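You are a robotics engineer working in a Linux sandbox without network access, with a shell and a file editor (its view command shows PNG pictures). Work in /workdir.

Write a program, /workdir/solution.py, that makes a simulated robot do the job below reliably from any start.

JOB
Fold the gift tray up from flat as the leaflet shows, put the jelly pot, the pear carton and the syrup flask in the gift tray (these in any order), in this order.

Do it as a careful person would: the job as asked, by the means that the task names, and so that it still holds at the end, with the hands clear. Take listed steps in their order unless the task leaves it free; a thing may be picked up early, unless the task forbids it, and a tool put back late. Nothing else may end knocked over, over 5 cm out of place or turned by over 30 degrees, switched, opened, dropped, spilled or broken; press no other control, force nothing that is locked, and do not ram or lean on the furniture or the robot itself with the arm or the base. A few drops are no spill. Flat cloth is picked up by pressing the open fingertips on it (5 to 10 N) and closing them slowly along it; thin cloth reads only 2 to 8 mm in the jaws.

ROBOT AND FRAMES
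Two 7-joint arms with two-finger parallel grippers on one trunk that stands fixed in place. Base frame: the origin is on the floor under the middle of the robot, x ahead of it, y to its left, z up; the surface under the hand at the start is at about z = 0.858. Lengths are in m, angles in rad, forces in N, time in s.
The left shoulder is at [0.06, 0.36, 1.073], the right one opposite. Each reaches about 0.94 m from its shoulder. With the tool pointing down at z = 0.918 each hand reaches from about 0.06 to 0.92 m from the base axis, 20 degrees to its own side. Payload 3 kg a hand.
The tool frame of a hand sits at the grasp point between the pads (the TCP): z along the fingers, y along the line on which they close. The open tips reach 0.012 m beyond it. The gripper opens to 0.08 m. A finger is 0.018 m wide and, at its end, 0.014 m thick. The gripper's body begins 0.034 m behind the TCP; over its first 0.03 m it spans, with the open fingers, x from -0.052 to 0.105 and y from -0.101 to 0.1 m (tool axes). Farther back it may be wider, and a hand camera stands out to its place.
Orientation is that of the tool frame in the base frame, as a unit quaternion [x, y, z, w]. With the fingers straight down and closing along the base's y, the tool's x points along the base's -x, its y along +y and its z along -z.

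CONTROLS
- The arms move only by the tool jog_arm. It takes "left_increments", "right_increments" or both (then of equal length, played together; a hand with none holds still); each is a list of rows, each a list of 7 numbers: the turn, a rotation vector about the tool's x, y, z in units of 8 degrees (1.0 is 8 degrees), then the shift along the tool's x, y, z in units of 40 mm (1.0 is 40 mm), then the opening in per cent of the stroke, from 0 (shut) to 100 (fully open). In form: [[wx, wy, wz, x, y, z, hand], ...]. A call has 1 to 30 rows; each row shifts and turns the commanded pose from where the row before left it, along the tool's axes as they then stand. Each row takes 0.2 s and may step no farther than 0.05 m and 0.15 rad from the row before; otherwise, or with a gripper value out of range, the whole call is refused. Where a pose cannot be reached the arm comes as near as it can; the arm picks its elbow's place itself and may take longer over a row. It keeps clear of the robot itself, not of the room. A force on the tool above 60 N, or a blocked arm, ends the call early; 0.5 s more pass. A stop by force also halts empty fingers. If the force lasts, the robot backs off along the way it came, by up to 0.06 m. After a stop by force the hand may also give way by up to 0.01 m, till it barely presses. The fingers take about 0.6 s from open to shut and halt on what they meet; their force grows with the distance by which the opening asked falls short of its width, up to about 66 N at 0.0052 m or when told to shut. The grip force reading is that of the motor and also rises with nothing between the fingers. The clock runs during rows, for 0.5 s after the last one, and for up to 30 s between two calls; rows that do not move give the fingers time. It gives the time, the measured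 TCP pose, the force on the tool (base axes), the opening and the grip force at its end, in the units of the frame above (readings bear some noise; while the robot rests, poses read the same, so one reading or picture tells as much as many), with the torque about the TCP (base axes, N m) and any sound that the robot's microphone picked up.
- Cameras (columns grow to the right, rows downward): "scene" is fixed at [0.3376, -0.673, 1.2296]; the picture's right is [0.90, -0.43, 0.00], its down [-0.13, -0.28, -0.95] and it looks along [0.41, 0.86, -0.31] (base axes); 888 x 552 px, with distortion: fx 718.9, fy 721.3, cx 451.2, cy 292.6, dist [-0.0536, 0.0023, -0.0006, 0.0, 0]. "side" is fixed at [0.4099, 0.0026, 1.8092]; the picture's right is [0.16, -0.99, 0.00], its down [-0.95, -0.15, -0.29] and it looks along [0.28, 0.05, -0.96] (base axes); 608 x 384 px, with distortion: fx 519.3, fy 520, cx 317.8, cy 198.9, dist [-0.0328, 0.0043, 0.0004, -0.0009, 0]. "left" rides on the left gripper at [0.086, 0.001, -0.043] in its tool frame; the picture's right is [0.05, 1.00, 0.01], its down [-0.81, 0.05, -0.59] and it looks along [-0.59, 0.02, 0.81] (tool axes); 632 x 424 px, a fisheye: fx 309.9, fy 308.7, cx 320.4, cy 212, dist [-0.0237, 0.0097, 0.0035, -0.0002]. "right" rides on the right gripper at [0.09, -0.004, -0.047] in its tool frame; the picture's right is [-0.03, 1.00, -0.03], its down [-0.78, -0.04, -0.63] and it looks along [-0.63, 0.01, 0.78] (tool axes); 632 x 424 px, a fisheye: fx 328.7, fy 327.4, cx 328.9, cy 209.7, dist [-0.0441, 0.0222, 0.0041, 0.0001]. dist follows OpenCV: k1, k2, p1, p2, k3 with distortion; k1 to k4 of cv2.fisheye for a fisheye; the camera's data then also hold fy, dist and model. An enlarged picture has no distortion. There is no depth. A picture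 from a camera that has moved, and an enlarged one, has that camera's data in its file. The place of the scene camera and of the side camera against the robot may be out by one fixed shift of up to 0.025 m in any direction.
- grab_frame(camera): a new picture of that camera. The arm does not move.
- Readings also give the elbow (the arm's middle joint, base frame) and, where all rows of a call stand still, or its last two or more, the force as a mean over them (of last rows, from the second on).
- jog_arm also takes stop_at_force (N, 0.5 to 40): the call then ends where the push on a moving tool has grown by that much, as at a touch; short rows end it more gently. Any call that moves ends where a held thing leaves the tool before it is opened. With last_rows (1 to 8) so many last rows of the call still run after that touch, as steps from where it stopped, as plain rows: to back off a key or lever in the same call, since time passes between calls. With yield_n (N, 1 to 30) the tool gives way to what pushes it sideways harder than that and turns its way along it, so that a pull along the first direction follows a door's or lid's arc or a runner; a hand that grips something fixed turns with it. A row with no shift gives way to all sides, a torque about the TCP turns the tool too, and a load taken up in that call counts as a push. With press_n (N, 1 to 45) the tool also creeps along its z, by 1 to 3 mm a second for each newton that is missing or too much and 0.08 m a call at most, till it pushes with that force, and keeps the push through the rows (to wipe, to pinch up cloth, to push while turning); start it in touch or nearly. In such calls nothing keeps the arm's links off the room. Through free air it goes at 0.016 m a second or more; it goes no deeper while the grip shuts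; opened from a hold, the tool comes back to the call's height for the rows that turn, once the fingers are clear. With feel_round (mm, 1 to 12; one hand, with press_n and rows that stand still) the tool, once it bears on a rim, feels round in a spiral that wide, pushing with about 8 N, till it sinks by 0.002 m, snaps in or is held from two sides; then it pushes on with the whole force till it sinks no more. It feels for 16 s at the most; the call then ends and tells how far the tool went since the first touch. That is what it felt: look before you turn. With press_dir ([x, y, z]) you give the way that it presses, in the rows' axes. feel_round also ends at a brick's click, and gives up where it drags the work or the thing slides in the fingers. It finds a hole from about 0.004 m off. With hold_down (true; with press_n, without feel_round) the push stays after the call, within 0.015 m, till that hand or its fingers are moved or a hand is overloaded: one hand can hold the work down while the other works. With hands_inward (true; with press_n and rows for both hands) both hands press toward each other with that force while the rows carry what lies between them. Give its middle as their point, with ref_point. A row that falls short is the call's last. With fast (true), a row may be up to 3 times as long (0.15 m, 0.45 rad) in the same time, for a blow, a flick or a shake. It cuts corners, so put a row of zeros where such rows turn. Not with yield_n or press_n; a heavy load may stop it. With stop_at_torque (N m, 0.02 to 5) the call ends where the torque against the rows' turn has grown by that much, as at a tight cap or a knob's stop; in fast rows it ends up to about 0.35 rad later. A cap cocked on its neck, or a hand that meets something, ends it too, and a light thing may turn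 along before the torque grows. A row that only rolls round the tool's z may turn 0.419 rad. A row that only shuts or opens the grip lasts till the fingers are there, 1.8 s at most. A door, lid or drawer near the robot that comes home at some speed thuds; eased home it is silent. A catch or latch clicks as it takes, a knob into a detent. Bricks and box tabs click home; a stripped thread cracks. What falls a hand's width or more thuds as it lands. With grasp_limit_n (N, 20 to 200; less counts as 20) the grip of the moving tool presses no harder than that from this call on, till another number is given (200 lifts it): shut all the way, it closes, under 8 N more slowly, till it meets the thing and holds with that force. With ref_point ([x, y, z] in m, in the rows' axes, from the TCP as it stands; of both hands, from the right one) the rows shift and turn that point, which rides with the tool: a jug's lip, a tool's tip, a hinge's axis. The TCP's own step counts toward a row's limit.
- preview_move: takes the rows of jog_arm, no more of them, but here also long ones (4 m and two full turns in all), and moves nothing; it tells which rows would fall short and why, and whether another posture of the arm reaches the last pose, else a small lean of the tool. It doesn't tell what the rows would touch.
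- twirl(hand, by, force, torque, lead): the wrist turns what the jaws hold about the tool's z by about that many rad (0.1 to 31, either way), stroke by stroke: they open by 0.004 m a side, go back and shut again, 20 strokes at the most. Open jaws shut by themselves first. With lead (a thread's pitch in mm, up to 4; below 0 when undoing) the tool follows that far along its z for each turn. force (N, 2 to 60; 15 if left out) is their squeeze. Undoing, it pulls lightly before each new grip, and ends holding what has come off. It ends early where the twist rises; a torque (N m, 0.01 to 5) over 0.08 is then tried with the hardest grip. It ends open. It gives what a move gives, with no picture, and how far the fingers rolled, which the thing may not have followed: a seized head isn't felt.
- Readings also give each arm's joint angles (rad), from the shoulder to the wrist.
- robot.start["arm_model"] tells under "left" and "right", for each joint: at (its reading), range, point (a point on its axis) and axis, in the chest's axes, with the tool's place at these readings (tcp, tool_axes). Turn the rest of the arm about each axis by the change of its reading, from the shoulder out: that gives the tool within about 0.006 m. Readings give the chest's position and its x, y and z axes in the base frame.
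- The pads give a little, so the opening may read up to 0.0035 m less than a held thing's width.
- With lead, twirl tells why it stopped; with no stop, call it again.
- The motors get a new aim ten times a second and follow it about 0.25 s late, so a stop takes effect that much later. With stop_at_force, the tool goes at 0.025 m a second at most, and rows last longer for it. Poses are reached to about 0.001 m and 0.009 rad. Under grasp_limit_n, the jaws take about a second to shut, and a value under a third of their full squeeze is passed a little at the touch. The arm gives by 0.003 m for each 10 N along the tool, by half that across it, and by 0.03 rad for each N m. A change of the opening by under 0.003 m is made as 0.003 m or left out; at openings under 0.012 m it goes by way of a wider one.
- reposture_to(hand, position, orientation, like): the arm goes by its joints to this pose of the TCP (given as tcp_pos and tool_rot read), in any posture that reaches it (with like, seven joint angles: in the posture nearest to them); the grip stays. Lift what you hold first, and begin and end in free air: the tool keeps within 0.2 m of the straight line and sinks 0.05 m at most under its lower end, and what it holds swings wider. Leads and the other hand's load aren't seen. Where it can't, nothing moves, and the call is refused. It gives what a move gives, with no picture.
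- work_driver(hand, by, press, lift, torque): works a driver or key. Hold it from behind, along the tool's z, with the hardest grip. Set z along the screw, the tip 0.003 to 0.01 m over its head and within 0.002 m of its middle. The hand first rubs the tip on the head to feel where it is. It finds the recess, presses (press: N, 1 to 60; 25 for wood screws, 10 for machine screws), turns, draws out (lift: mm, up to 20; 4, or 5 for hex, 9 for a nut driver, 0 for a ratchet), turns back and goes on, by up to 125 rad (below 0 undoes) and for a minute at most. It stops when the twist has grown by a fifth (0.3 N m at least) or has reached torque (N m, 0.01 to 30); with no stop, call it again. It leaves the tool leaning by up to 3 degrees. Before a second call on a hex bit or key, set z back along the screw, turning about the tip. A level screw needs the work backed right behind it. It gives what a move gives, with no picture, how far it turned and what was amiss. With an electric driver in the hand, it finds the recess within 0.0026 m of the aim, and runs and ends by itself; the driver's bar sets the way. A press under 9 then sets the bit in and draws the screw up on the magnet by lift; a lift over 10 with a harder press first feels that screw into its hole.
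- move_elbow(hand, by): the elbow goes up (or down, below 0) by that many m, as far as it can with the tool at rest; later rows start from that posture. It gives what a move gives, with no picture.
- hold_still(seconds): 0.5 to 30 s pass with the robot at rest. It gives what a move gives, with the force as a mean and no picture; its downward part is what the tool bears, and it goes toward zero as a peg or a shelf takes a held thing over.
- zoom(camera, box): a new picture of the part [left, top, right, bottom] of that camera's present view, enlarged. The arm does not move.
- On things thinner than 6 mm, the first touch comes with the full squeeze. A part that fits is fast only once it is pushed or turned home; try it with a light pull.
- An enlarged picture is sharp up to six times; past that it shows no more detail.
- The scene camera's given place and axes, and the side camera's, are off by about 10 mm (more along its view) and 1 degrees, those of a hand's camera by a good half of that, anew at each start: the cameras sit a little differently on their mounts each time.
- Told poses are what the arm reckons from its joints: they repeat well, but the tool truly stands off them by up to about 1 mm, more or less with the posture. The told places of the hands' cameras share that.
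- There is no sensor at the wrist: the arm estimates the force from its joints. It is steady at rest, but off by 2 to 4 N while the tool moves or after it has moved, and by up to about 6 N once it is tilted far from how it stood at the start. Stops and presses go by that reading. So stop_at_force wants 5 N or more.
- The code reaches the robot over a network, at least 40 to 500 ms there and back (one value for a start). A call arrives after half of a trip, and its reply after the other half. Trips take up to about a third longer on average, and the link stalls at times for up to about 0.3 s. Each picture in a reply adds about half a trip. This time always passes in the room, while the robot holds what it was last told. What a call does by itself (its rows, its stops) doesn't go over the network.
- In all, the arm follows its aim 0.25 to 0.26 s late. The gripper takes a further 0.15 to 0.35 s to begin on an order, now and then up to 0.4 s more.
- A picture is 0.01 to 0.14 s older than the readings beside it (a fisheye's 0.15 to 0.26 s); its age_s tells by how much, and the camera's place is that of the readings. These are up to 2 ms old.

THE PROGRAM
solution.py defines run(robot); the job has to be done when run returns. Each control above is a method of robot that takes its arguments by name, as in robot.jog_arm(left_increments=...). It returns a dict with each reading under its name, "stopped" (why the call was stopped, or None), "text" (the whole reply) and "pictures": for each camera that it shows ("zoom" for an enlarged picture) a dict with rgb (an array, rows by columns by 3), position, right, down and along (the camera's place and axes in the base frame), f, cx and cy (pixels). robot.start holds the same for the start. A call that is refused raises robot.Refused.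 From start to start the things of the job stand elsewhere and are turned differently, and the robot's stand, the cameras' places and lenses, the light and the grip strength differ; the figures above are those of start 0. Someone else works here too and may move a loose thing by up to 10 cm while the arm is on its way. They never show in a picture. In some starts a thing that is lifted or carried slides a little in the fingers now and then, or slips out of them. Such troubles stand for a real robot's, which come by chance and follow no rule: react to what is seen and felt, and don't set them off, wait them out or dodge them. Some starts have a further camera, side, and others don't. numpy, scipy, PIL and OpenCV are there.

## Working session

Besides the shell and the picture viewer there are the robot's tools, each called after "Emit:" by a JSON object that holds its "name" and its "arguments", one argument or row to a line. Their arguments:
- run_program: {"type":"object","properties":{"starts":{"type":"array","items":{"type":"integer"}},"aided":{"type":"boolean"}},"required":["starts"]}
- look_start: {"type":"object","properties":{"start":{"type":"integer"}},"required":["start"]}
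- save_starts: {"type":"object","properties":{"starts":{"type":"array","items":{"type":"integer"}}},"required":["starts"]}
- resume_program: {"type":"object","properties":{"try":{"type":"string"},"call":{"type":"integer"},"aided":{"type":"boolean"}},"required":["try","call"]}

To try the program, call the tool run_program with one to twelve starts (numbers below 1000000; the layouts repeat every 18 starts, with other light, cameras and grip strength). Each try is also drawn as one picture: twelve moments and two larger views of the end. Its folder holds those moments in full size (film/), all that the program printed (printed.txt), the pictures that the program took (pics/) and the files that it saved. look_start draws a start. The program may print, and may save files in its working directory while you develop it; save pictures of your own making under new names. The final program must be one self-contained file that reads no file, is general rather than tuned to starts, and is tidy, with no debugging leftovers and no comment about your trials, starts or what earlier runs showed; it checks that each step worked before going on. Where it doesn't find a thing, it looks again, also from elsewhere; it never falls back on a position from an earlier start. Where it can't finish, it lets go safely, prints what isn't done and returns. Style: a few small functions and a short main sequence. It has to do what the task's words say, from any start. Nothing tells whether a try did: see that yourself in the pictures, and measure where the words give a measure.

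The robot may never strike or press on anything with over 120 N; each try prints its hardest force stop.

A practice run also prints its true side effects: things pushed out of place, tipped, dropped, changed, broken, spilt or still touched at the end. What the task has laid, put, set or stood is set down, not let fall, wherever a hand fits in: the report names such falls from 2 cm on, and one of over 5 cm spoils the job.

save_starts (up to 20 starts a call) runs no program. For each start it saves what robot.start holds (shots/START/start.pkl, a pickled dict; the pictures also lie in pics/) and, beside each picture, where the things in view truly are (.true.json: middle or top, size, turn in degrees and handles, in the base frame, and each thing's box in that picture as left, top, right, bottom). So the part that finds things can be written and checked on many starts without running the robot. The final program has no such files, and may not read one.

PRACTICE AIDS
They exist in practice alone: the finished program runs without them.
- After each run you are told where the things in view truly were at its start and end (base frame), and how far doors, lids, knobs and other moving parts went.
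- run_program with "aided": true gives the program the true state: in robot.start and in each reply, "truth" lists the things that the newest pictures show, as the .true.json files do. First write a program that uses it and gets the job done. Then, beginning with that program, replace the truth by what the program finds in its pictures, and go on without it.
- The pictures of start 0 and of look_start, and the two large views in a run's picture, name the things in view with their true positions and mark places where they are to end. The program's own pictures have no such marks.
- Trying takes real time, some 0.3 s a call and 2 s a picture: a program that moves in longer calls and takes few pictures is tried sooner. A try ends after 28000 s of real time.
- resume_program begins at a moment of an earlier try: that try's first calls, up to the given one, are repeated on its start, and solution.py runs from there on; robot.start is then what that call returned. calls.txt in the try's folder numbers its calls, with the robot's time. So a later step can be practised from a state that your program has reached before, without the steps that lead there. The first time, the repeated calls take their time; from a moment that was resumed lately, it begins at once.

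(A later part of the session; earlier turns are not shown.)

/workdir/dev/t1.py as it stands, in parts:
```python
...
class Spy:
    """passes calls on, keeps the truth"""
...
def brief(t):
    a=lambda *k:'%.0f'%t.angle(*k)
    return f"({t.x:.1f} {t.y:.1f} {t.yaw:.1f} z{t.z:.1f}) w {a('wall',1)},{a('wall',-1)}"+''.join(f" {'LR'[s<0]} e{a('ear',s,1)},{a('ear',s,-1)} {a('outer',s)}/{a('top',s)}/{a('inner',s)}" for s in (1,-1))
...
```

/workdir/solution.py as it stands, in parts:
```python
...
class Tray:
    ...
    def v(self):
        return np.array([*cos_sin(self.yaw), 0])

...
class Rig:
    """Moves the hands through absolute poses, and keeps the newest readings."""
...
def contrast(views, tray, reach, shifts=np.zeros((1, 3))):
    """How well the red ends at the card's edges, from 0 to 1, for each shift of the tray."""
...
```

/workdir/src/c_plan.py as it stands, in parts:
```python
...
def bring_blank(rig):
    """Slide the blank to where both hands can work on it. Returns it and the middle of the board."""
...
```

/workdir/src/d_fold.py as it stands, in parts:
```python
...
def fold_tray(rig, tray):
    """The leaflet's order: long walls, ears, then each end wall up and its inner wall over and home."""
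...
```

```bash
cd /workdir && cat src/c_plan.py src/e_items.py
```

```text
# ---------------------------------------------------------------- making room

CELL = 4
GRID = np.stack(np.meshgrid(np.arange(200., 1000, CELL), np.arange(-600., 800, CELL), [0.], indexing="ij"), -1)[:, :, 0]
SURVEY = [((400, 560, 0), (420, 20, 0)), ((420, 300, 0), (400, -280, 0)), ((600, 420, -80), (600, -120, 80))]
# As (u, v): what the hands need while they fold, and what the blank and the hands take up while it slides.
FOLD_ROOM = [(s * u * share, w * v * share) for s, w, share in product((1, -1), (1, -1), (1, .8, .6))
             for u, v in [(300, 0), (300, 35), (265, 70), (265, 110), (220, 135), (190, 190), (140, 210), (60, 240), (0, 240)]]
SLIDE_ROOM = [(s * u, w * v) for s, w in product((1, -1), (1, -1))
              for u, v in [(220, 0), (220, 30), (218, 62), (175, 100), (110, 115), (40, 115)]
              ] + [(225, 100), (-225, -100), (-160, -180)]


def find_blank(rig):
    """Look over the whole table, twice if need be. Returns the blank and the views."""
    for _ in range(2):
        views = [view for poses in SURVEY for view in rig.look(
            {hand: (np.array([x, y, TABLE + 290.]), down(yaw)) for hand, (x, y, yaw) in zip(HAND.values(), poses)})]
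        tray = fit_tray(views, search_tray(views, Tray(620, 150, 0, TABLE), 264, 90), mounts=rig.mounts)
        if contrast(views[-2:], tray, 2)[0] > .3:
            return tray, views
    raise Trouble("the flat tray is not to be seen")


def map_table(views, tray):
    """Each cell's distance from all that is neither wood nor blank, and the middle of the blue board."""
    cells = GRID + UP * tray.z
    tints = np.ma.masked_invalid([view.tint(cells) for view in views])
    tints[np.array([np.linalg.norm(cells - view.p, axis=-1) > 1.8 * (view.p[2] - tray.z) for view in views])] = np.ma.masked
    counts = (abs(tray.local(cells)[..., :2]) > [226, 126]).any(-1) & (cells[..., 0] > 380)
    blue = ndimage.binary_opening((tints[..., 1] - tints[..., 0]).max(0).filled(0) > .55, iterations=2)
    patches = ndimage.label(blue & counts & (np.linalg.norm(cells - tray.at(0, 0, 0), axis=-1) < 480))[0]
    board = (patches == np.bincount(patches[patches > 0], minlength=2)[1:].argmax() + 1)
    odd = np.ma.median(np.hypot(tints[..., 0], tints[..., 1]), 0).filled(0) > .2
    taken = ndimage.binary_opening(odd & counts, iterations=2) | board
    room = CELL * (ndimage.distance_transform_edt(~taken) - ndimage.distance_transform_edt(taken))
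    return room, cells[board].mean(0) if board.any() else tray.at(0, 0, 0) - [0, 300, 0]


def clearances(room, tray, outline):
    points = tray.at(0, 0, 0) + np.array(outline) @ [tray.u, tray.v]
    return ndimage.map_coordinates(room, ((points - GRID[0, 0]) / CELL).T[:2], order=1, mode="nearest")


def choose_place(room, tray):
    """The place for folding that both arms reach and that has the most room."""
    def worth(place):
        reach = slack("right", place.at(-115, 130, 150), across(place, -1))
        return (min(clearances(room, place, FOLD_ROOM).min(), 45) + 3 * min(reach, 0)
                - .3 * abs(place.x - 500) - .05 * abs(place.y - min(tray.y, 200)) - .6 * abs(place.yaw))

    return max((Tray(*place, tray.z) for place in product((490, 500, 515), range(20, 311, 10), range(-10, 16, 5))), key=worth)


def choose_way(room, tray, goal):
    """A way to the goal, bowed as far as it takes to keep the blank off its neighbours."""
    start, end = np.array([[t.x, t.y, t.yaw] for t in (tray, goal)])

    def way(bow):
        return [Tray(*(start + t * (end - start) + 4 * t * (1 - t) * bow * [15, 15, 5]), tray.z) for t in np.linspace(0, 1, 13)]

    def cost(bow):
        return sum((np.maximum(25 - clearances(room, place, SLIDE_ROOM), 0) ** 2).sum() for place in way(bow)) + 10 * bow @ bow

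    return way(min(map(np.array, product(range(-3, 4), repeat=3)), key=cost))


def notches(tray, play, z):
    """A fingertip in two opposite notches between ear and flap cages the blank without squeezing it."""
    return {HAND[s]: fingertip(tray.at(s * (173 + play), s * (73 + play), z), along(tray, -4 * s), s * tray.u, STROKE)
            for s in HAND}


def slide_blank(rig, way):
    """Feel for the table in the notches, then lead the blank along the way. Returns the table's height."""
    tray = way[0]
    rig.hover(notches(tray, 12, 0), tray.z + 180, 25)
    if not rig.go({hand: [pose] for hand, pose in notches(tray, 12, -25).items()}, step=4, stop_at_force=7):
        raise Trouble("the table was not felt")
    z = np.mean([rig.pose(hand).p[2] - pose.p[2] for hand, pose in notches(tray, 12, 0).items()])
    rig.go({hand: [notches(tray, play, z - 2)[hand] for play in (12, 2)] for hand in HAND.values()}, step=5)
    rig.go({hand: [notches(place, 2, z - 2)[hand] for place in way] + [notches(way[-1], 10, z - 2)[hand]]
            for hand in HAND.values()}, step=15)
    return tray.z + np.mean([rig.pose(hand).p[2] - pose.p[2] for hand, pose in notches(tray, 12, 1).items()])


def calibrate(rig, tray):
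    """Seen with the hands turned three ways, the flat blank tells how the cameras truly sit."""
    views = [view for z, left, right in ((170, across(tray, 1), across(tray, -1)), (230, along(tray), along(tray)),
                                         (170, across(tray, 1), slanted(tray)))
             for view in rig.look({"left": (tray.at(140, 0, z), left), "right": (tray.at(-140, 0, z), right)})]
    tray = fit_tray(views, search_tray(views, tray, 48, 12), mounts=rig.mounts)
    return tray, min(contrast([view], tray, 2)[0] for view in views) > .35


def bring_blank(rig):
    """Slide the blank to where both hands can work on it. Returns it and the middle of the board."""
    for _ in range(4):
        tray, views = find_blank(rig)
        room, board = map_table(views, tray)
        goal = choose_place(room, tray)
        try:
            goal.z = slide_blank(rig, choose_way(room, tray, goal))
            tray, sure = calibrate(rig, goal)
            if sure and np.abs([tray.x - goal.x, tray.y - goal.y, 2 * (tray.yaw - goal.yaw)]).max() < 12:
                return tray, board
        except Trouble as trouble:
            print(f"Sliding the blank broke off: {trouble}")
    raise Trouble("the blank could not be brought within reach")


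# ---------------------------------------------------------------- seeing the gifts

# Least and greatest length, width and height; outline of a round one as (radius, height) shares;
# the height share at which its telling colour lies, and that colour's tint against the wood.
Kind = namedtuple("Kind", "name least most profile mark tint")
POT = Kind("jelly pot", (41, 41, 55), (55, 55, 73), [(.96, 0), (.96, .8), (.97, 1)], 1, (-.1, -.6))
CARTON = Kind("pear carton", (49, 34, 75), (64, 46, 96), None, 1, (0, -.1))
FLASK = Kind("syrup flask", (36, 36, 115), (48, 48, 146), [(1, 0), (1, .58), (.45, .8), (.5, .9), (.5, 1)], .65, (.7, .7))
Gift = namedtuple("Gift", "kind x y foot yaw length width height")


def gift_edges(kind, shapes, eye):
    """Points on the edges of many guessed shapes, the edges' directions, and which face the eye."""
    x, y, foot, yaw, length, width, height = shapes.T[:, :, None, None]
    base = np.concatenate([x, y, foot], -1)
    gaze = eye - base

    def flat(angle):
        return np.concatenate([np.cos(angle), np.sin(angle), 0 * angle], -1)

    if kind.profile is None:
        a, b = flat(np.radians(yaw)) * length / 2, flat(np.radians(yaw + 90)) * width / 2
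        sides, parts, t = [a, b, -a, -b], [], np.linspace(.15, .85, 3)[:, None]
        shows = [((gaze - side) * side).sum(-1) > 0 for side in sides]
        for i, side in enumerate(sides):
            rim = base + side + (2 * t - 1) * sides[i - 1]
            parts += [(rim + height * UP, sides[i - 1], True), (rim, sides[i - 1], shows[i]),
                      (base + side + sides[i - 1] + t * height * UP, UP, shows[i] ^ shows[i - 1])]
    else:
        (radii, levels), facing = np.transpose(kind.profile), np.arctan2(gaze[..., 1:2], gaze[..., :1])
        ring, arc = np.radians(np.arange(0, 360, 24))[:, None], facing + np.linspace(-.8, .8, 3)[:, None]
        parts = [(base + height * UP + flat(ring) * radii[-1] * length / 2, flat(ring + np.pi / 2), True),
                 (base + flat(arc) * radii[0] * length / 2, flat(arc + np.pi / 2), True)]
        t = np.linspace(.1, .95, kind.most[2] // 14)[:, None]
        r = np.interp(t, levels, radii) * length / 2
        slope = (np.interp(t + .01, levels, radii) * length / 2 - r) / (.01 * height)
        graze = (r + slope * (gaze[..., 2:] - t * height)) / np.hypot(gaze[..., :1], gaze[..., 1:2])
        for sign in (1, -1):
            way = flat(facing + sign * np.arccos(np.clip(graze, -1, 1)))
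            parts.append((base + t * height * UP + r * way, UP + slope * way, abs(graze[..., 0]) < 1))
    points = [part[0] for part in parts]
    return (np.concatenate(points, 1), np.concatenate([np.broadcast_to(part[1], part[0].shape) for part in parts], 1),
            np.concatenate([np.broadcast_to(part[2], part[0].shape[:2]) for part in parts], 1))


def gift_scores(views, kind, shapes, reach):
    """How well each guessed shape fits the pictures' edges and colours, from 0 to 1."""
    found, wanted, hues = 0, 20, []
    for view in views:
        points, ways, shows = gift_edges(kind, shapes, view.p)
        aside = np.cross(ways, points - view.p)
        aside *= reach / np.linalg.norm(aside, axis=-1, keepdims=True)
        step = np.linalg.norm(np.log(sample(view.rgb, view.pixels(points + aside))
                                     / sample(view.rgb, view.pixels(points - aside))), axis=-1)
        shows = shows & np.isfinite(step)
        found, wanted = found + np.where(shows, step / (step + .15), 0).sum(1), wanted + shows.sum(1)
        mark = shapes[:, :3] + kind.mark * shapes[:, 6:] * UP
        hues.append(np.nan_to_num(np.linalg.norm(view.tint(mark) - kind.tint, axis=-1), nan=.5))
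    return found / wanted - .3 * np.clip(hues, .2, .8).mean(0) + .06


def find_gift(views, kind, places, table, size=None):
    """Breed the best fitting shape from guesses at the given places. Returns it and its score."""
    rng = np.random.default_rng(0)
    low, high = (np.r_[-np.inf, -np.inf, table, -np.inf, size or kind.least], np.r_[np.inf, np.inf, table + 14, np.inf, size or kind.most])
    shapes = np.column_stack([places, rng.uniform([table, 0, *low[4:]], [table + 14, 180, *high[4:]], (len(places), 5))])
    for reach in (6, 5, 4, 3, 3, 2, 2, 2, 1.5, 1.5, 1, 1, 1, 1):
        scores = np.concatenate([gift_scores(views, kind, part, reach) for part in np.array_split(shapes, len(shapes) // 500 + 1)])
        best = shapes[np.argsort(-scores)[:int(4 * reach ** 2) + 6]]
        shapes = np.resize(best, (600, 7))
        shapes[len(best):] += rng.normal(size=(600 - len(best), 7)) * reach * [.5, .5, .5, 1.2, .6, .6, .8]
        shapes = np.clip(shapes, low, high)
    return Gift(kind, *best[0]), scores.max()
```

```bash
cd /workdir && cat src/d_fold.py; cat dev/t1.py; cat dev/vv.py; cat show.sh det.sh ends.sh
```

```text
# ---------------------------------------------------------------- folding

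def across(tray, s, roll=0):
    """Fingers down and closing across the tray, camera toward the end s."""
    return turn(tray.u, roll) @ tool(-UP, s * tray.u)


def slanted(tray, roll=0):
    """The right hand leaning away from the left one, so that both fit over the tray's middle."""
    return turn(tray.u, roll) @ tool(tray.u - UP, tray.u)


def along(tray, roll=0, tilt=0):
    """Fingers down and closing along the tray, camera toward the robot."""
    return turn(tray.u, tilt) @ turn(tray.v, roll) @ tool(-UP, -tray.v)


def steady(tray, s):
    """One finger on the floor near the end s, the near wall between the jaws."""
    return fingertip(tray.at(s * 70, -30, CARD), across(tray, s, 12), tray.v, STROKE, FINGER)


def take_places(rig, tray, worker, start, hold, press):
    """The worker goes to its start while the other hand presses the card onto the table."""
    holder = other(worker)
    rig.hover({holder: hold, worker: start}, tray.z + 150)
    rig.go({holder: [hold._replace(p=hold.p - UP * press)], worker: [start]}, step=4)


def crease_wall(rig, tray, w, attempt):
    """A flat wall offers no hold: pin it down and tilt the rest of the blank up by its far edge."""
    edge = np.array([2 * HALF_V, 0]) + WALL * np.array(cos_sin(max(tray.angle("wall", -w), 0)))
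    radius, slope = np.hypot(*edge), np.degrees(np.arctan2(edge[1], edge[0]))
    under, bite = min(.7 * edge[1], 6), 5 + 1.5 * attempt

    def pad(angle, depth, z):
        c, s = cos_sin(angle + slope)
        point = tray.at(5, w * (HALF_V - radius * c + depth), radius * s - under + z)
        return fingertip(point, across(tray, 1, -3 * w), -w * tray.v, STROKE)

    hold = fingertip(tray.at(-5, w * 99, CARD), slanted(tray, -5 * w), -w * tray.v, 50 if w > 0 else STROKE, FINGER)
    take_places(rig, tray, "left", pad(0, -8, 1.2), hold, 19)
    rig.go({"left": [pad(0, -1, .8), pad(0, 1, -1), pad(0, bite, -1), pad(0, bite, 0)]}, step=3)
    rig.go({"left": [pad(a, bite + .15 * min(a, 20), 1.2) for a in np.linspace(4.2, 42, 10)]}, step=8)
    rig.go({"left": [pad(a, 5, 1.2) for a in (35, 30, 25, 20)] + [pad(20, -20, 0)]}, step=12)


def fold_wall(rig, tray, w, attempt):
    """Push a long wall up and far over, so that it springs back to about upright."""
    worker = HAND[-w]
    R = slanted(tray) if w > 0 else across(tray, 1)

    def back(out, z):
        gap = np.clip(2 * (15 - out), 0, STROKE if w > 0 else 30)
        return fingertip(tray.at(-w * 30, w * (HALF_V + out), z), R, -w * tray.v, gap, FINGER)

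    def arc(angle):
        c, s = cos_sin(angle)
        if angle <= 90:
            return back(WALL * c + 1.5 * s - 4, max(2, WALL * s - 8))
        return back(42 * c - 2.5 * s, 1.5 + 40 * s - 1.5 * c)

    hold = fingertip(tray.at(w * 30, -w * 30, CARD), across(tray, 1, 12) if w > 0 else slanted(tray, -4),
                     w * tray.v, STROKE, FINGER)
    take_places(rig, tray, worker, back(60, 2), hold, 16)
    rig.go({worker: [arc(a) for a in (15, 22, *range(30, 171, 10))]}, step=6)
    for angle in (177, 183, 188, 192):
        if rig.force(worker)[2] < 24:
            rig.go({worker: [arc(angle)]}, step=4)
    rig.go({worker: [arc(a) for a in range(155, 64, -15)]}, step=12)


def fold_ears(rig, tray, s, attempt):
    """Sweep the ears at one end inward, well past square."""
    worker = HAND[s]

    def tips(w, angle, z):
        c, n = cos_sin(angle)
        off = 1.5 + 9 * abs(n) + FINGER * abs(c)
        return Pose(tray.at(s * (EAR_U + 40 * c + off * n), w * (HALF_V + 2 - 40 * n + off * c), z + TIP), across(tray, s), 0)

    take_places(rig, tray, worker, tips(1, -65, 65), steady(tray, -s), 12)
    for w in (1, -1):
        rig.go({worker: [tips(w, -65, 65), tips(w, -65, 30)]}, step=20)
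        rig.go({worker: [tips(w, a, 30) for a in np.linspace(-50, 150, 14)]}, step=12)
        rig.go({worker: [tips(w, a, 30) for a in (120, 95, 70, 55)] + [tips(w, 55, 65)]}, step=20)


def raise_end(rig, tray, s, attempt):
    """Curl the flap's edge up with a pad, take it again from below and swing the end wall up."""
    worker = HAND[s]

    def pad(*points, bite=0):
        return [fingertip(tray.at(s * (u - bite), 0, z), along(tray, -3 * s), s * tray.u, np.interp(u, (100, 175), (34, 56)))
                for u, z in points]

    take_places(rig, tray, worker, *pad((223, 1.2)), steady(tray, -s), 17)
    rig.go({worker: pad((216, .8), (214, -1)) + pad((210.5, -1), (210.5, 0), bite=attempt)}, step=3)
    rig.go({worker: pad((209, 7), (206, 14), (203, 20.5), (199, 27), (192.5, 34), (186, 38), bite=attempt)}, step=10)
    rig.go({worker: pad((203, 31), (218, 18), (219, 6), (209, 7), (196, 22), (180, 33), (170, 41), (159, 52),
                        (146, 61), (130, 67), (113, 69), (102, 68))}, step=8)
    rig.go({worker: [a._replace(gap=34) for a in pad((130, 70), (160, 72), (185, 74), (190, 110))]}, step=15)


def lock_end(rig, tray, s, attempt):
    """Roll the inner wall over the ears, pinch it upright and press its tabs into their slots."""
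    worker = HAND[s]

    def back(u, z, gap):
        return fingertip(tray.at(s * u, 0, z), along(tray), -s * tray.u, gap, FINGER)

    def jaws(inner, outer, z, tilt=4):
        return Pose(tray.at(s * (inner + outer) / 2, 0, z + TIP), along(tray, 0, tilt), outer - inner)

    def pinch(z, gap=6):
        return jaws(EAR_U - gap / 2, EAR_U + gap / 2, z)

    rig.clicked = False
    take_places(rig, tray, worker, back(188, 64, 0), steady(tray, -s), 14)
    rig.go({worker: [back(160, 64, 0), back(135, 72, 20), back(113, 74, 40), back(95, 70, 50), back(80, 62, 44),
                     jaws(78, 130, 56, 0)]}, step=7)
    # The outer pad keeps off the wall until the step in the finger has passed the wall's top.
    rig.go({worker: [jaws(78, 128, 40, 0), *[jaws(82, 128, 28, 0)] * 2, *[jaws(86, 119, 25)] * 2,
                     *[jaws(93, 118, 22)] * 2, *[pinch(20)] * 5]}, step=4)
    for z in (6, -2, -6, -9, -12, -14, -16, -18, -20):
        if rig.force(worker)[2] < (43 if rig.clicked else 48):
            rig.go({worker: [pinch(z)]}, step=2)
    z = tray.local(rig.pose(worker).p)[2] - TIP - 1
    rig.go({worker: [pinch(z)] + [pinch(z, STROKE)] * 5}, step=4)


def let_go(rig):
    """Stop pushing and open both hands where they are."""
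    rig.settle(*HAND.values())
    rig.go({hand: [pose._replace(gap=STROKE)] * 4 for hand, pose in rig.sent.items()})


def inspect(rig, tray, creases=(), slant=False):
    """Look at the tray from both ends; if it does not show, again from higher up."""
    for height in (170, 240):
        seen = read_tray(rig.look({"left": (tray.at(140, 0, height), across(tray, 1)),
                                   "right": (tray.at(-140, 0, height), slanted(tray) if slant else across(tray, -1))}),
                         tray, creases)
        if seen:
            return seen
    raise Trouble("the tray is not to be seen")


def work(rig, tray, step, side, expected, creases, done):
    """Repeat a folding step until the pictures show that it is done."""
    for attempt in range(4):
        try:
            step(rig, tray, side, attempt)
        except Trouble as trouble:
            print(f"{step.__name__} broke off: {trouble}")
            let_go(rig)
        tray = inspect(rig, tray.folded(expected), creases, slant=step in (crease_wall, fold_wall))
        if done(tray):
            return tray
    raise Trouble(f"{step.__name__} did not work")


def flap_height(tray, s):
    slopes = np.cumsum([tray.angle(panel, s) for panel in ("outer", "top", "inner")])
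    return cos_sin(slopes)[1] @ [48, 7, 47]


def fold_tray(rig, tray):
    """The leaflet's order: long walls, ears, then each end wall up and its inner wall over and home."""
    walls = [("wall", 1), ("wall", -1)]
    for w in (1, -1, 1):
        if tray.angle("wall", w) < 11:
            tray = work(rig, tray, crease_wall, w, {("wall", w): 15}, walls, lambda t: t.angle("wall", w) > 7)
    for w in (-1, 1):
        ears = {("ear", s, w): -38 for s in HAND}
        tray = work(rig, tray, fold_wall, w, {("wall", w): 89, **ears}, [*walls, *ears], lambda t: t.angle("wall", w) > 83)
    rig.go({"right": [Pose(tray.at(-140, 0, 230), along(tray), STROKE)]})
    for s in HAND:
        ears = {("ear", s, w): 77 for w in (1, -1)}
        tray = work(rig, tray, fold_ears, s, ears, [*walls, *ears], lambda t: min(t.angle(*ear) for ear in ears) > 60)
    for s in HAND:
        outer = ("outer", s)
        tray = work(rig, tray, raise_end, s, {outer: 38, ("inner", s): 30}, [*walls, outer], lambda t: flap_height(t, s) > 67)
        locked = {outer: 90, ("top", s): 84, ("inner", s): 96, ("ear", s, 1): 90, ("ear", s, -1): 90}
        tray = work(rig, tray, lock_end, s, locked, [], lambda t: rig.clicked)
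    return tray

import pickle
np.set_printoptions(precision=1,suppress=True,linewidth=200)
class Spy:
    """passes calls on, keeps the truth"""
    def __init__(s,robot): s.r=robot; s.T={}; s.start=robot.start; s.Refused=robot.Refused; s.note(robot.start); s.n=0; s.log=[]
    def note(s,r):
        for t in r.get('truth') or []: s.T[t['name']]=t
    def __getattr__(s,n):
        def f(**k):
            r=getattr(s.r,n)(**k); s.note(r); s.n+=1
            x=' | '.join(l for l in r['text'].split('\n') if not l.startswith(('left_','right_','chest','time','stops so far')) and 'joints allow' not in l)
            if n=='jog_arm' and x: print('  !',s.n,x[:230])
            return r
        return f
    def tray(s,z=None):
        T=s.T; t=T['gift tray']; P=lambda n:1000*np.array(T['gift tray '+n]['pivot'])
        a=np.radians(t['yaw']); u=np.array([np.cos(a),np.sin(a),0]); c=[1000*np.array(t['centre'])]
        try:
            u=u+2*unit(P('right outer wall')-P('left outer wall')); c+=[P(n) for n in ('back wall','front wall','left outer wall','right outer wall')]
        except KeyError: pass
        f=1 if u[1]>0 else -1; u=u*f; c=np.mean(c,0); folds={}
        for n,t2 in T.items():
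            if 'now' in t2 and n.startswith('gift tray'):
                e=f if 'right' in n else -f; w=f if 'front' in n else -f
                k=('ear',e,w) if 'ear' in n else ('outer',e) if 'outer' in n else ('top',e) if 'top' in n else ('inner',e) if 'inner' in n else ('wall',w)
                folds[k]=t2['now']
        return Tray(c[0],c[1],np.degrees(np.arctan2(-u[0],u[1])),c[2]-1.5 if z is None else z,folds)
def brief(t):
    a=lambda *k:'%.0f'%t.angle(*k)
    return f"({t.x:.1f} {t.y:.1f} {t.yaw:.1f} z{t.z:.1f}) w {a('wall',1)},{a('wall',-1)}"+''.join(f" {'LR'[s<0]} e{a('ear',s,1)},{a('ear',s,-1)} {a('outer',s)}/{a('top',s)}/{a('inner',s)}" for s in (1,-1))
def chatty(rig,spy,split=0):
    go=rig.go
    def one(paths,*a,**k):
        r=go(paths,*a,**k); t=spy.tray()
        print('    ',spy.n,*[f"{h[0]}{t.local(rig.pose(h).p)} F{rig.force(h)@np.c_[t.u,t.v,UP]} g{rig.pose(h).gap:.0f}" for h in HAND.values()],brief(t)); return r
    def go2(paths,*a,**k):
        if split and len(paths)==1:
            (h,p),=paths.items()
            for i in range(0,len(p),split): r=one({h:p[i:i+split]},*a,**k)
            return r
        return one(paths,*a,**k)
    rig.go=go2
import pickle,sys,time,glob
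sys.path[:0]=['/workdir','/workdir/dev']
from mont import mont
for f in sorted(glob.glob('/workdir/src/*.py')): exec(compile(open(f).read(),f,'exec'))
exec(open('/workdir/dev/t1.py').read())
def draw(v,t,z=2):
    im=cv2.resize(np.ascontiguousarray(v.lens['rgb'][...,::-1]),None,fx=z,fy=z,interpolation=cv2.INTER_CUBIC)
    P,O,N=edges(t); px=v.pixels(on_face(v,P,N)); seen,q,_=match_edges(v,t,3)
    for i,p in enumerate(px): cv2.circle(im,tuple(int(round(x)) for x in np.clip((p+.5)*z-.5,-9,9999)),1,(0,255,0) if i in seen else (255,0,0),-1)
    return im
def drawg(v,gs,z=2):
    im=cv2.resize(np.ascontiguousarray(v.lens['rgb'][...,::-1]),None,fx=z,fy=z,interpolation=cv2.INTER_CUBIC)
    for g in gs:
        P,W,S=gift_edges(g.kind,np.array([g[1:]]),v.p)
        for p in v.pixels(P[S]): cv2.circle(im,tuple(int(round(x)) for x in np.clip((p+.5)*z-.5,-9,9999)),2,(0,255,0),-1)
    return im
def trueg(T,k):
    t=T[k.name]; return Gift(k,*(1000*np.array([*t['centre'][:2],t['foot_top_z'][0]])),t['yaw']%180,*(1000*np.array(t['size'])))
def drawmap(vs,t,room,board,g,way):
    import warnings; warnings.simplefilter('ignore')
    rgb=np.nanmedian([sample(v.rgb,v.pixels(GRID+UP*t.z)) for v in vs],0); im=np.nan_to_num(rgb[...,::-1]).clip(0,255).astype('u1').copy()
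    im[(room>0)&(room<5)]=(255,0,255)
    def dots(t,o,c):
        for p in ((t.at(0,0,0)+np.array(o)@[t.u,t.v]-GRID[0,0])/CELL).astype(int): im[max(p[0],0),p[1]]=c
    for w in way: dots(w,SLIDE_ROOM,(0,0,0))
    dots(g,FOLD_ROOM,(0,255,0)); p=((board-GRID[0,0])/CELL).astype(int); cv2.circle(im,(p[1],p[0]),2,(0,255,255),-1)
    return cv2.resize(im[::-1,::-1],None,fx=1.3,fy=1.3,interpolation=0)
#!/bin/bash
# show.sh N [pattern]: key lines of the last N runs
for d in $(ls -d runs/* | tail -${1:-1}); do echo "== $d"; grep -v '^ *\.\?$' $d/printed.txt | grep -E "${2:-^[^ ]|^  !}" | sed 's/ *$//; s/  */ /g; s/\[ /[/g; s/ [LR] e-\?0,-\?0 -\?0\/-\?0\/-\?0//g' | cut -c1-${3:-230}; done
#!/bin/bash
# det.sh run from to
awk -v a=$2 -v b=$3 '/^     [0-9]/ && $1>=a && $1<=b' runs/$1/printed.txt | sed -E 's/  +/ /g; s/\[ /[/g; s/ \]/]/g; s/ [LR] e-?0,-?0 -?0\/-?0\/-?0//g; s/ z8[0-9.]+//; s/ -?0\/-?0\/-?0//g'
./det.sh $1 ${2:-0} ${3:-999} | sed -E 's/ w [0-9]+,[0-9]+//; s/ e[0-9]+,[0-9]+//g; s/ [lr]\[-?[67][0-9]\.[0-9]? -[78][0-9.]+ [0-9.]+\] F\[[^]]* ([-0-9.]+)\] g[0-9]+/ H\1/' | cut -c1-130
```

```bash
cd /workdir && cat dev/t3.py dev/t4.py; cat > dev/t5.py <<'EOF'

import time
STAGE='bring'
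def logged(spy):
    g=globals(); LOG=[]
    def keep(tag,views,*extra):
        LOG.append((tag,spy.n,[(v.hand,{k:(cv2.imencode('.png',np.asarray(x))[1] if k=='rgb' else x) for k,x in v.lens.items()}) for v in views],dict(spy.T),{h:m.copy() for h,m in spy.rig.mounts.items()},extra))
        pickle.dump(LOG,open('log.pkl','wb'))
    def true():
        try: return brief(spy.tray())
        except Exception as e: return '?'
    def wrap(name,after):
        f=g[name]
        def w(*a,**k):
            t=time.process_time(); r=f(*a,**k); after(r,time.process_time()-t,*a,**k); return r
        w.__name__=name; g[name]=w
    tt=lambda t:(t.x,t.y,t.yaw,t.z,t.folds)
    def a1(r,dt,views,tray,creases=()):
        keep('read',views,tt(tray),list(creases)); print(spy.n,'t%.0f'%spy.rig.reply['time'],'read',r and brief(r),'c%.2f'%(contrast(views,r,2)[0] if r else 0)); print('        true',true())
    wrap('read_tray',a1)
    def a2(r,dt,rig):
        keep('find',r[1]); print(spy.n,'find',brief(r[0])); print('   true',true())
    wrap('find_blank',a2)
    wrap('choose_place',lambda r,dt,*a:print(spy.n,'place',brief(r)))
    wrap('slide_blank',lambda r,dt,*a:print(spy.n,'slid z %.1f'%r,true()))
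    wrap('calibrate',lambda r,dt,*a:print(spy.n,'calib',brief(r[0]),r[1],'true',true(),*spy.rig.mounts.values()))
    return keep,wrap
def run(robot):
    spy=Spy(robot); rig=spy.rig=Rig(spy); logged(spy)
    try:
        tray,board=bring_blank(rig); print('board',board)
        if STAGE!='bring': tray=fold_tray(rig,tray)
        print('DONE',spy.n)
    except Trouble as e: print('TROUBLE',e)
    print(' '*3000+'.')
EOF
cat src/*.py dev/t1.py dev/t5.py > solution.py && python3 -c "import ast;ast.parse(open('solution.py').read())"
```

```text
def run(robot):
    spy=Spy(robot); rig=Rig(spy); spy.grab_frame(camera='left'); t=spy.tray()
    try:
        for press,step,tilt in ((8,20,0),(14,20,0),(14,5,0),(8,20,20),(14,20,20)):
            t0=spy.tray(t.z); R=along(t0,0,tilt)
            Q=lambda v,z:fingertip(t0.at(40,v,CARD+z),R,t0.u,80)
            rig.go({'left':[Q(20,15)]}); rig.settle('left'); rig.go({'left':[Q(20,-press)]},step=4); f0=rig.force('left')
            rig.go({'left':[Q(-20,-press)]},step=step); f=rig.force('left'); p=t0.local(rig.pose('left').p)-t0.local(Q(20,0).p)
            e=spy.tray(); print(press,step,tilt,f0@np.c_[t.u,t.v,UP],f@np.c_[t.u,t.v,UP],p,t0.local(e.at(0,0,0)))
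            rig.rise(t.z+40)
    finally: print(' '*3000+'.')
def stretch(hand,p,R):
    d=np.array([60,360 if hand=='left' else -360,1073])-p+207*R[:,2]; a=d@R[:,2]
    return np.hypot(a,np.sqrt(d@d-a*a)-88)
def run(robot):
    spy=Spy(robot); rig=Rig(spy); log=[]
    D=tool(-UP,np.array([-1.,0,0]))
    def snap(tag,hs=('left','right')):
        rs={h:spy.grab_frame(camera=h) for h in hs}
        log.append(dict(tag=tag,tray=vars(spy.tray()),pics={h:rs[h]['pictures'][h] for h in rs},pose={h:tuple(rig.pose(h)) for h in rs},T=dict(spy.T),all=[t for h in rs for t in rs[h]['truth']]))
    try:
        P=lambda x,y,R=D:[Pose(np.array([x,y,1150.]),R,80)]
        for l,r in (((400,560),(420,20)),((420,300),(400,-280)),((560,130),(560,-330))):
            rig.go({'left':P(*l),'right':P(*r)}); snap('survey')
        c=1000*np.array(spy.T['pear carton']['centre']); t=spy.tray()
        rig.go({'left':P(450,400)})
        for dx,dy in ((-40,-90),(-40,90),(70,0)):
            p=np.array([c[0]+dx,c[1]+dy,t.z+250]); out=unit([p[0]-60,p[1]+360,0])
            while stretch('right',p,D)>690: p=p-5*out
            rig.go({'right':[Pose(p,D,80)]}); snap('items',['right'])
        C={0:(638,159),1:(554,249),2:(557,203),3:(634,166),4:(735,206),5:(670,102),6:(619,161),7:(604,211),8:(597,71),9:(541,284),10:(682,187),11:(665,236),12:(663,200),13:(593,121),14:(599,205),15:(578,204),16:(594,168),17:(612,-2)}
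        k=min(C,key=lambda k:np.hypot(C[k][0]-t.x,C[k][1]-t.y)); G=np.array(GOAL[k],float)
        Q=lambda t,z:Pose(t.at(0,0,CARD+TIP+z),along(t),80)
        rig.go({'right':P(450,-300)})
        rig.hover({'left':Q(t,0)},t.z+220); rig.go({'left':[Q(t,-20)]},step=4,stop_at_force=8)
        z=t.local(rig.pose('left').p)[2]-CARD-TIP; f=rig.force('left')
        rig.go({'left':[Q(t,z-4)]}); z2=t.local(rig.pose('left').p)[2]-CARD-TIP; f2=rig.force('left')
        a=np.array([t.x,t.y,t.yaw]); rig.go({'left':[Q(Tray(*(a+(G-a)*f),t.z),z-4) for f in np.linspace(0,1,13)[1:]]},step=20)
        z3=t.local(rig.pose('left').p)[2]-CARD-TIP; f3=rig.force('left')
        rig.rise(t.z+250); snap('dragged',['left']); e=spy.tray()
        print('DRAG',k,'touch %.1f %.1f %.1f'%(z,z2,z3),f,f2,f3,'move',G-a,'left',G-[e.x,e.y,e.yaw])
    except Trouble as e: print('TROUBLE',e)
    finally:
        pickle.dump(log,open('log.pkl','wb')); print(' '*3000+'.')
```

Emit:
{"name": "run_program", "arguments": {
  "starts": [0,10,4],
  "aided": true
}}

```text
start 0: the program ran to its end; ended at 110 s after 50 calls; force stops 0; side effects: none; picture: runs/063_start0/film.png
truly, at the start (base frame, m): gift tray middle [0.638, 0.159, 0.859], turned -42.0 degrees; jelly pot middle [0.517, -0.149, 0.901], turned -99.0 degrees; gift tray inside top [0.641, 0.162, 0.861], turned -42.0 degrees; pear carton middle [0.591, -0.2, 0.915], turned 162.0 degrees; syrup flask middle [0.667, -0.227, 0.931], turned -177.0 degrees; gift tray left back ear middle [0.596, 0.319, 0.859], turned to 0.0 degrees (shut 90.0, open 0.0); gift tray left inner wall middle [0.497, 0.288, 0.859], turned to 0.0 degrees (shut 90.0, open 0.0); gift tray left wall top middle [0.517, 0.27, 0.859], turned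 to 0.0 degrees (shut 90.0, open 0.0); gift tray left outer wall middle [0.537, 0.252, 0.859], turned to 0.0 degrees (shut 90.0, open 0.0); gift tray right board middle [0.598, -0.188, 0.864], turned -113.0 degrees; hazelnut cup middle [0.559, -0.398, 0.896], turned -132.0 degrees; gift tray left front ear middle [0.475, 0.187, 0.859], turned to 0.0 degrees (shut 90.0, open 0.0); juice glass middle [0.688, 0.466, 0.901], turned 84.0 degrees; gift tray back wall middle [0.7, 0.226, 0.859], turned to 0.0 degrees (shut 90.0, open 0.0); gift tray front wall middle [0.577, 0.092, 0.859], turned to 0.0 degrees (shut 90.0, open 0.0); juice glass middle [0.699, 0.566, 0.901], turned 84.0 degrees
truly, at the end (base frame, m): gift tray middle [0.511, 0.231, 0.86], turned -87.0 degrees; jelly pot middle [0.517, -0.149, 0.901], turned -99.0 degrees; gift tray inside top [0.515, 0.231, 0.861], turned -87.0 degrees; pear carton middle [0.591, -0.2, 0.915], turned 162.0 degrees; syrup flask middle [0.667, -0.227, 0.931], turned -177.0 degrees; gift tray left outer wall middle [0.505, 0.368, 0.86], turned to -0.0 degrees (shut 90.0, open 0.0); gift tray right outer wall middle [0.517, 0.094, 0.86], turned to -0.0 degrees (shut 90.0, open 0.0); gift tray left wall top middle [0.503, 0.396, 0.86], turned to -0.0 degrees (shut 90.0, open 0.0); gift tray right wall top middle [0.518, 0.066, 0.86], turned to 0.0 degrees (shut 90.0, open 0.0); gift tray right inner wall middle [0.52, 0.04, 0.86], turned to 0.0 degrees (shut 90.0, open 0.0); gift tray left inner wall middle [0.502, 0.423, 0.86], turned to 0.0 degrees (shut 90.0, open 0.0); gift tray right front ear middle [0.428, 0.088, 0.86], turned to 0.0 degrees (shut 90.0, open 0.0); gift tray left front ear middle [0.415, 0.366, 0.86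], turned to 0.0 degrees (shut 90.0, open 0.0); gift tray left back ear middle [0.594, 0.374, 0.86], turned to 0.3 degrees (shut 90.0, open 0.0); gift tray right back ear middle [0.607, 0.096, 0.86], turned to 0.0 degrees (shut 90.0, open 0.0); gift tray front wall middle [0.42, 0.227, 0.86], turned to -0.0 degrees (shut 90.0, open 0.0)
truly, parts that move: gift tray left back ear turns from 90 (shut) to 0 (open) degrees: 0 at the start, 0 to 0.3 on the way, 0.3 at the end; gift tray left inner wall turns from 90 (shut) to 0 (open) degrees: 0 at the start, 0 to 0 on the way, 0 at the end; gift tray left wall top turns from 90 (shut) to 0 (open) degrees: 0 at the start, 0 to 0 on the way, -0 at the end; gift tray left outer wall turns from 90 (shut) to 0 (open) degrees: 0 at the start, 0 to 0 on the way, -0 at the end; gift tray left front ear turns from 90 (shut) to 0 (open) degrees: 0 at the start, 0 to 0 on the way, 0 at the end; gift tray back wall turns from 90 (shut) to 0 (open) degrees: 0 at the start, 0 to 0 on the way, -0 at the end; gift tray front wall turns from 90 (shut) to 0 (open) degrees: 0 at the start, 0 to 0 on the way, -0 at the end; gift tray right front ear turns from 90 (shut) to 0 (open) degrees: 0 at the start, 0 to 0 on the way, 0 at the end
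                                                                                                                                                                                                                                                                                                                                                                                                                                                                                                                                                                                                                                                                                                                                                                                                                                                                                                                                                                                                                                                                                                                                                                                                                                                                                                                                                                                                                                                                                                                                                                                                                                                                                                                                                                                                                                                                                                                                                                                                                                                                                                                                                                                                                                                                                                                                                                                                                                                                                                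                                                                                                  .

start 10: the program ran to its end; ended at 140 s after 74 calls; force stops 0; side effects: none; picture: runs/063_start10/film.png
truly, at the start (base frame, m): gift tray middle [0.682, 0.187, 0.858], turned -47.0 degrees; jelly pot middle [0.66, -0.145, 0.899], turned 43.0 degrees; gift tray inside top [0.685, 0.19, 0.86], turned -47.0 degrees; pear carton middle [0.743, -0.127, 0.909], turned 28.0 degrees; syrup flask middle [0.815, -0.097, 0.936], turned -27.0 degrees; gift tray left front ear middle [0.521, 0.228, 0.858], turned to 0.0 degrees (shut 90.0, open 0.0); gift tray left inner wall middle [0.551, 0.327, 0.858], turned to 0.0 degrees (shut 90.0, open 0.0); gift tray left wall top middle [0.569, 0.308, 0.858], turned to 0.0 degrees (shut 90.0, open 0.0); gift tray left outer wall middle [0.588, 0.288, 0.858], turned to 0.0 degrees (shut 90.0, open 0.0); gift tray right board middle [0.733, -0.128, 0.863], turned -73.0 degrees; hazelnut cup middle [0.644, -0.336, 0.894], turned -71.0 degrees; gift tray left back ear middle [0.652, 0.35, 0.858], turned to 0.0 degrees (shut 90.0, open 0.0); juice glass middle [0.581, 0.504, 0.899], turned 97.0 degrees; gift tray right front ear middle [0.712, 0.025, 0.858], turned to 0.0 degrees (shut 90.0, open 0.0); gift tray front wall middle [0.615, 0.125, 0.858], turned to 0.0 degrees (shut 90.0, open 0.0); gift tray back wall middle [0.748, 0.249, 0.858], turned to 0.0 degrees (shut 90.0, open 0.0)
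truly, at the end (base frame, m): gift tray middle [0.502, 0.191, 0.858], turned -87.0 degrees; jelly pot middle [0.66, -0.145, 0.899], turned 43.0 degrees; gift tray inside top [0.506, 0.192, 0.86], turned -87.0 degrees; pear carton middle [0.743, -0.127, 0.909], turned 28.0 degrees; syrup flask middle [0.815, -0.097, 0.936], turned -27.0 degrees; gift tray left outer wall middle [0.495, 0.329, 0.858], turned to 0.0 degrees (shut 90.0, open 0.0); gift tray right outer wall middle [0.508, 0.054, 0.858], turned to -0.0 degrees (shut 90.0, open 0.0); gift tray left wall top middle [0.493, 0.356, 0.858], turned to -0.0 degrees (shut 90.0, open 0.0); gift tray right wall top middle [0.51, 0.027, 0.858], turned to 0.0 degrees (shut 90.0, open 0.0); gift tray left inner wall middle [0.492, 0.383, 0.858], turned to 0.0 degrees (shut 90.0, open 0.0); gift tray right inner wall middle [0.511, 0.0, 0.858], turned to 0.0 degrees (shut 90.0, open 0.0); gift tray right front ear middle [0.419, 0.048, 0.858], turned to 0.0 degrees (shut 90.0, open 0.0); gift tray left front ear middle [0.405, 0.326, 0.858], turned to 0.1 degrees (shut 90.0, open 0.0); gift tray left back ear middle [0.584, 0.335, 0.858], turned to 0.0 degrees (shut 90.0, open 0.0); gift tray right back ear middle [0.598, 0.057, 0.858], turned to 0.0 degrees (shut 90.0, open 0.0); gift tray front wall middle [0.411, 0.187, 0.858], turned to -0.0 degrees (shut 90.0, open 0.0)
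truly, parts that move: gift tray left front ear turns from 90 (shut) to 0 (open) degrees: 0 at the start, 0 to 0.1 on the way, 0.1 at the end; gift tray left inner wall turns from 90 (shut) to 0 (open) degrees: 0 at the start, 0 to 0 on the way, 0 at the end; gift tray left wall top turns from 90 (shut) to 0 (open) degrees: 0 at the start, 0 to 0 on the way, -0 at the end; gift tray left outer wall turns from 90 (shut) to 0 (open) degrees: 0 at the start, 0 to 0 on the way, 0 at the end; gift tray left back ear turns from 90 (shut) to 0 (open) degrees: 0 at the start, 0 to 0 on the way, 0 at the end; gift tray right front ear turns from 90 (shut) to 0 (open) degrees: 0 at the start, 0 to 0.1 on the way, 0 at the end; gift tray front wall turns from 90 (shut) to 0 (open) degrees: 0 at the start, 0 to 0 on the way, -0 at the end; gift tray back wall turns from 90 (shut) to 0 (open) degrees: 0 at the start, 0 to 0 on the way, 0 at the end
                                                                                                                                                                                                                                                                                                                                                                                                                                                                                                                                                                                                                                                                                                                                                                                                                                                                                                                                                                                                                                                                                                                                                                                                                                                                                                                                                                                                                                                                                                         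                                                                                                                                                                                                                                                                                                                                                                                                                                                                                                                                                                                                                                                                                                                                                                                                                                                                                                                                                                                                                                                                                         .

start 4: the program ran to its end; ended at 26 s after 12 calls; force stops 0; side effects: none; picture: runs/063_start4/film.png
truly, at the start (base frame, m): gift tray middle [0.735, 0.206, 0.857], turned 65.0 degrees; jelly pot middle [0.551, -0.071, 0.899], turned -104.0 degrees; gift tray inside top [0.732, 0.208, 0.859], turned 65.0 degrees; pear carton middle [0.633, -0.087, 0.912], turned -139.0 degrees; syrup flask middle [0.704, -0.12, 0.931], turned -46.0 degrees; hazelnut cup middle [0.58, -0.33, 0.893], turned -176.0 degrees; gift tray right board middle [0.627, -0.096, 0.862], turned -106.0 degrees; gift tray back wall middle [0.653, 0.244, 0.857], turned to 0.0 degrees (shut 90.0, open 0.0); gift tray right back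 ear middle [0.713, 0.37, 0.857], turned to 0.0 degrees (shut 90.0, open 0.0); juice glass middle [0.744, 0.541, 0.898], turned 78.0 degrees; gift tray right outer wall middle [0.794, 0.331, 0.857], turned to 0.0 degrees (shut 90.0, open 0.0); gift tray right wall top middle [0.805, 0.355, 0.857], turned to 0.0 degrees (shut 90.0, open 0.0); gift tray left back ear middle [0.596, 0.118, 0.857], turned to 0.0 degrees (shut 90.0, open 0.0); gift tray right inner wall middle [0.816, 0.38, 0.857], turned to 0.0 degrees (shut 90.0, open 0.0); oat cup middle [0.598, -0.469, 0.893], turned -160.0 degrees; gift tray left inner wall middle [0.654, 0.032, 0.857], turned to 0.0 degrees (shut 90.0, open 0.0)
truly, at the end (base frame, m): gift tray middle [0.735, 0.206, 0.857], turned 65.0 degrees; jelly pot middle [0.551, -0.071, 0.899], turned -104.0 degrees; gift tray inside top [0.732, 0.208, 0.859], turned 65.0 degrees; pear carton middle [0.633, -0.087, 0.912], turned -139.0 degrees; syrup flask middle [0.704, -0.12, 0.931], turned -46.0 degrees; gift tray right outer wall middle [0.794, 0.331, 0.857], turned to 0.0 degrees (shut 90.0, open 0.0); gift tray right wall top middle [0.805, 0.355, 0.857], turned to 0.0 degrees (shut 90.0, open 0.0); gift tray right inner wall middle [0.816, 0.38, 0.857], turned to 0.0 degrees (shut 90.0, open 0.0); gift tray right front ear middle [0.875, 0.294, 0.857], turned to 0.0 degrees (shut 90.0, open 0.0); gift tray left back ear middle [0.596, 0.118, 0.857], turned to 0.0 degrees (shut 90.0, open 0.0); gift tray left inner wall middle [0.654, 0.032, 0.857], turned to 0.0 degrees (shut 90.0, open 0.0); gift tray left wall top middle [0.666, 0.057, 0.857], turned to 0.0 degrees (shut 90.0, open 0.0); gift tray left outer wall middle [0.677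, 0.081, 0.857], turned to 0.0 degrees (shut 90.0, open 0.0); gift tray right back ear middle [0.713, 0.37, 0.857], turned to 0.0 degrees (shut 90.0, open 0.0); nutcracker lever middle [1.093, 0.252, 1.066], turned to -0.0 degrees (shut 0.0, open 62.0); gift tray front wall middle [0.818, 0.168, 0.857], turned to 0.0 degrees (shut 90.0, open 0.0)
truly, parts that move: gift tray back wall turns from 90 (shut) to 0 (open) degrees: 0 at the start, 0 to 0 on the way, 0 at the end; gift tray right back ear turns from 90 (shut) to 0 (open) degrees: 0 at the start, 0 to 0 on the way, 0 at the end; gift tray right outer wall turns from 90 (shut) to 0 (open) degrees: 0 at the start, 0 to 0 on the way, 0 at the end; gift tray right wall top turns from 90 (shut) to 0 (open) degrees: 0 at the start, 0 to 0 on the way, 0 at the end; gift tray left back ear turns from 90 (shut) to 0 (open) degrees: 0 at the start, 0 to 0 on the way, 0 at the end; gift tray right inner wall turns from 90 (shut) to 0 (open) degrees: 0 at the start, 0 to 0 on the way, 0 at the end; gift tray left inner wall turns from 90 (shut) to 0 (open) degrees: 0 at the start, 0 to 0 on the way, 0 at the end; gift tray left wall top turns from 90 (shut) to 0 (open) degrees: 0 at the start, 0 to 0 on the way, 0 at the end
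                                                                                                                                                                                                                                                                                                                                                                                                                                                                                                                                                                                                                                                                                                                                                                                                                                                                                                                                                                                                                                                                                                                                                                                                                                                                                                                                                                                                                                                                                                                                                                                                                                                                                                                                                                                                                                                                                                                                                                                                                                                                                                                                                                                                                                                                                                                                                                                                                                                                                                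                                                                                                  .
```

```bash
cd /workdir && ./show.sh 3 .
```

```text
== runs/063_start0
10 find (639.5 159.3 47.7 z860.0) w 0,0
 true (638.2 158.8 47.7 z857.5) w 0,0
10 place (500.0 230.0 0.0 z860.0) w 0,0
 ! 12 stopped in row 9 (left hand): the force on the tool changed by as much as was asked; the commanded pose now lies on the row's line, as far along as the tool got
14 slid z 858.2 (511.6 229.4 3.2 z858.5) w -0,-0
25 calib (512.2 229.4 3.3 z858.2) w 0,0 True true (511.6 229.4 3.2 z858.5) w -0,-0 [-0.9 -2.3 8.9 -0. -0.3 -0.1] [-0.2 -3.5 -8.5 -0.1 0.2 0.3]
35 find (511.8 230.1 3.3 z860.0) w 0,0
 true (511.6 229.4 3.2 z858.5) w -0,-0
35 place (500.0 230.0 0.0 z860.0) w 0,0
 ! 37 stopped in row 8 (right hand): the force on the tool changed by as much as was asked; the commanded pose now lies on the row's line, as far along as the tool got
39 slid z 858.2 (510.8 231.0 2.7 z858.5) w -0,-0
50 calib (511.0 231.0 2.6 z858.2) w 0,0 True true (510.8 231.0 2.7 z858.5) w -0,-0 [-1.1 -2.6 8.9 -0.1 -0.2 -0.1] [-0.3 -3.3 -8.7 -0. 0.3 0.3]
board [579.8 -171.6 860. ]
DONE 50
== runs/063_start10
9 find (681.8 187.5 43.1 z860.0) w 0,0
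 true (682.0 187.0 43.0 z856.5) w 0,0
9 place (490.0 190.0 0.0 z860.0) w 0,0
 ! 11 stopped in row 9 (left hand): the force on the tool changed by as much as was asked; the commanded pose now lies on the row's line, as far along as the tool got
13 slid z 857.1 (507.0 193.0 4.0 z856.5) w -0,-0
24 calib (506.5 192.1 4.1 z857.1) w 0,0 True true (507.0 193.0 4.0 z856.5) w -0,-0 [-1.6 1.6 8.3 -0.2 0.4 0.7] [0.6 -1.4 4. -0. 0.4 0.4]
34 find (506.7 192.6 4.2 z860.0) w 0,0
 true (507.0 193.0 4.0 z856.5) w -0,-0
34 place (490.0 190.0 0.0 z860.0) w 0,0
 ! 36 stopped in row 9 (left hand): the force on the tool changed by as much as was asked; the commanded pose now lies on the row's line, as far along as the tool got
38 slid z 857.2 (503.0 191.4 3.4 z856.5) w 0,-0
49 calib (502.6 190.9 3.1 z857.2) w 0,0 True true (503.0 191.4 3.4 z856.5) w 0,-0 [-1.5 1.8 8.2 -0.1 0.5 0.8] [0.9 -1.9 4.1 -0.1 0.3 0.5]
59 find (502.2 191.4 3.4 z860.0) w 0,0
 true (503.0 191.4 3.4 z856.5) w 0,-0
59 place (490.0 190.0 0.0 z860.0) w 0,0
 ! 61 stopped in row 9 (right hand): the force on the tool changed by as much as was asked; the commanded pose now lies on the row's line, as far along as the tool got
63 slid z 857.1 (501.6 191.2 2.9 z856.5) w 0,-0
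74 calib (501.0 190.7 2.8 z857.1) w 0,0 True true (501.6 191.2 2.9 z856.5) w 0,-0 [-1.5 1.5 8.3 -0.2 0.4 0.6] [0.4 -1.2 4.2 0. 0.4 0.4]
board [724.1 -130.3 860. ]
DONE 74
== runs/063_start4
10 find (737.4 205.6 -25.1 z860.0) w 0,0
 true (735.0 206.0 -25.0 z855.5) w 0,0
10 place (500.0 310.0 -10.0 z860.0) w 0,0
 ! 11 left hand out of reach, approached as far as the arm can: row 12 (row 12: the arm is stretched; short by 0.003 m and 0.017 rad)
Sliding the blank broke off: a pose is out of reach
 ! 12 left hand out of reach, approached as far as the arm can: row 2 (row 2: the arm is stretched; short by 0.011 m and 0.0 rad)
TROUBLE a pose is out of reach
```

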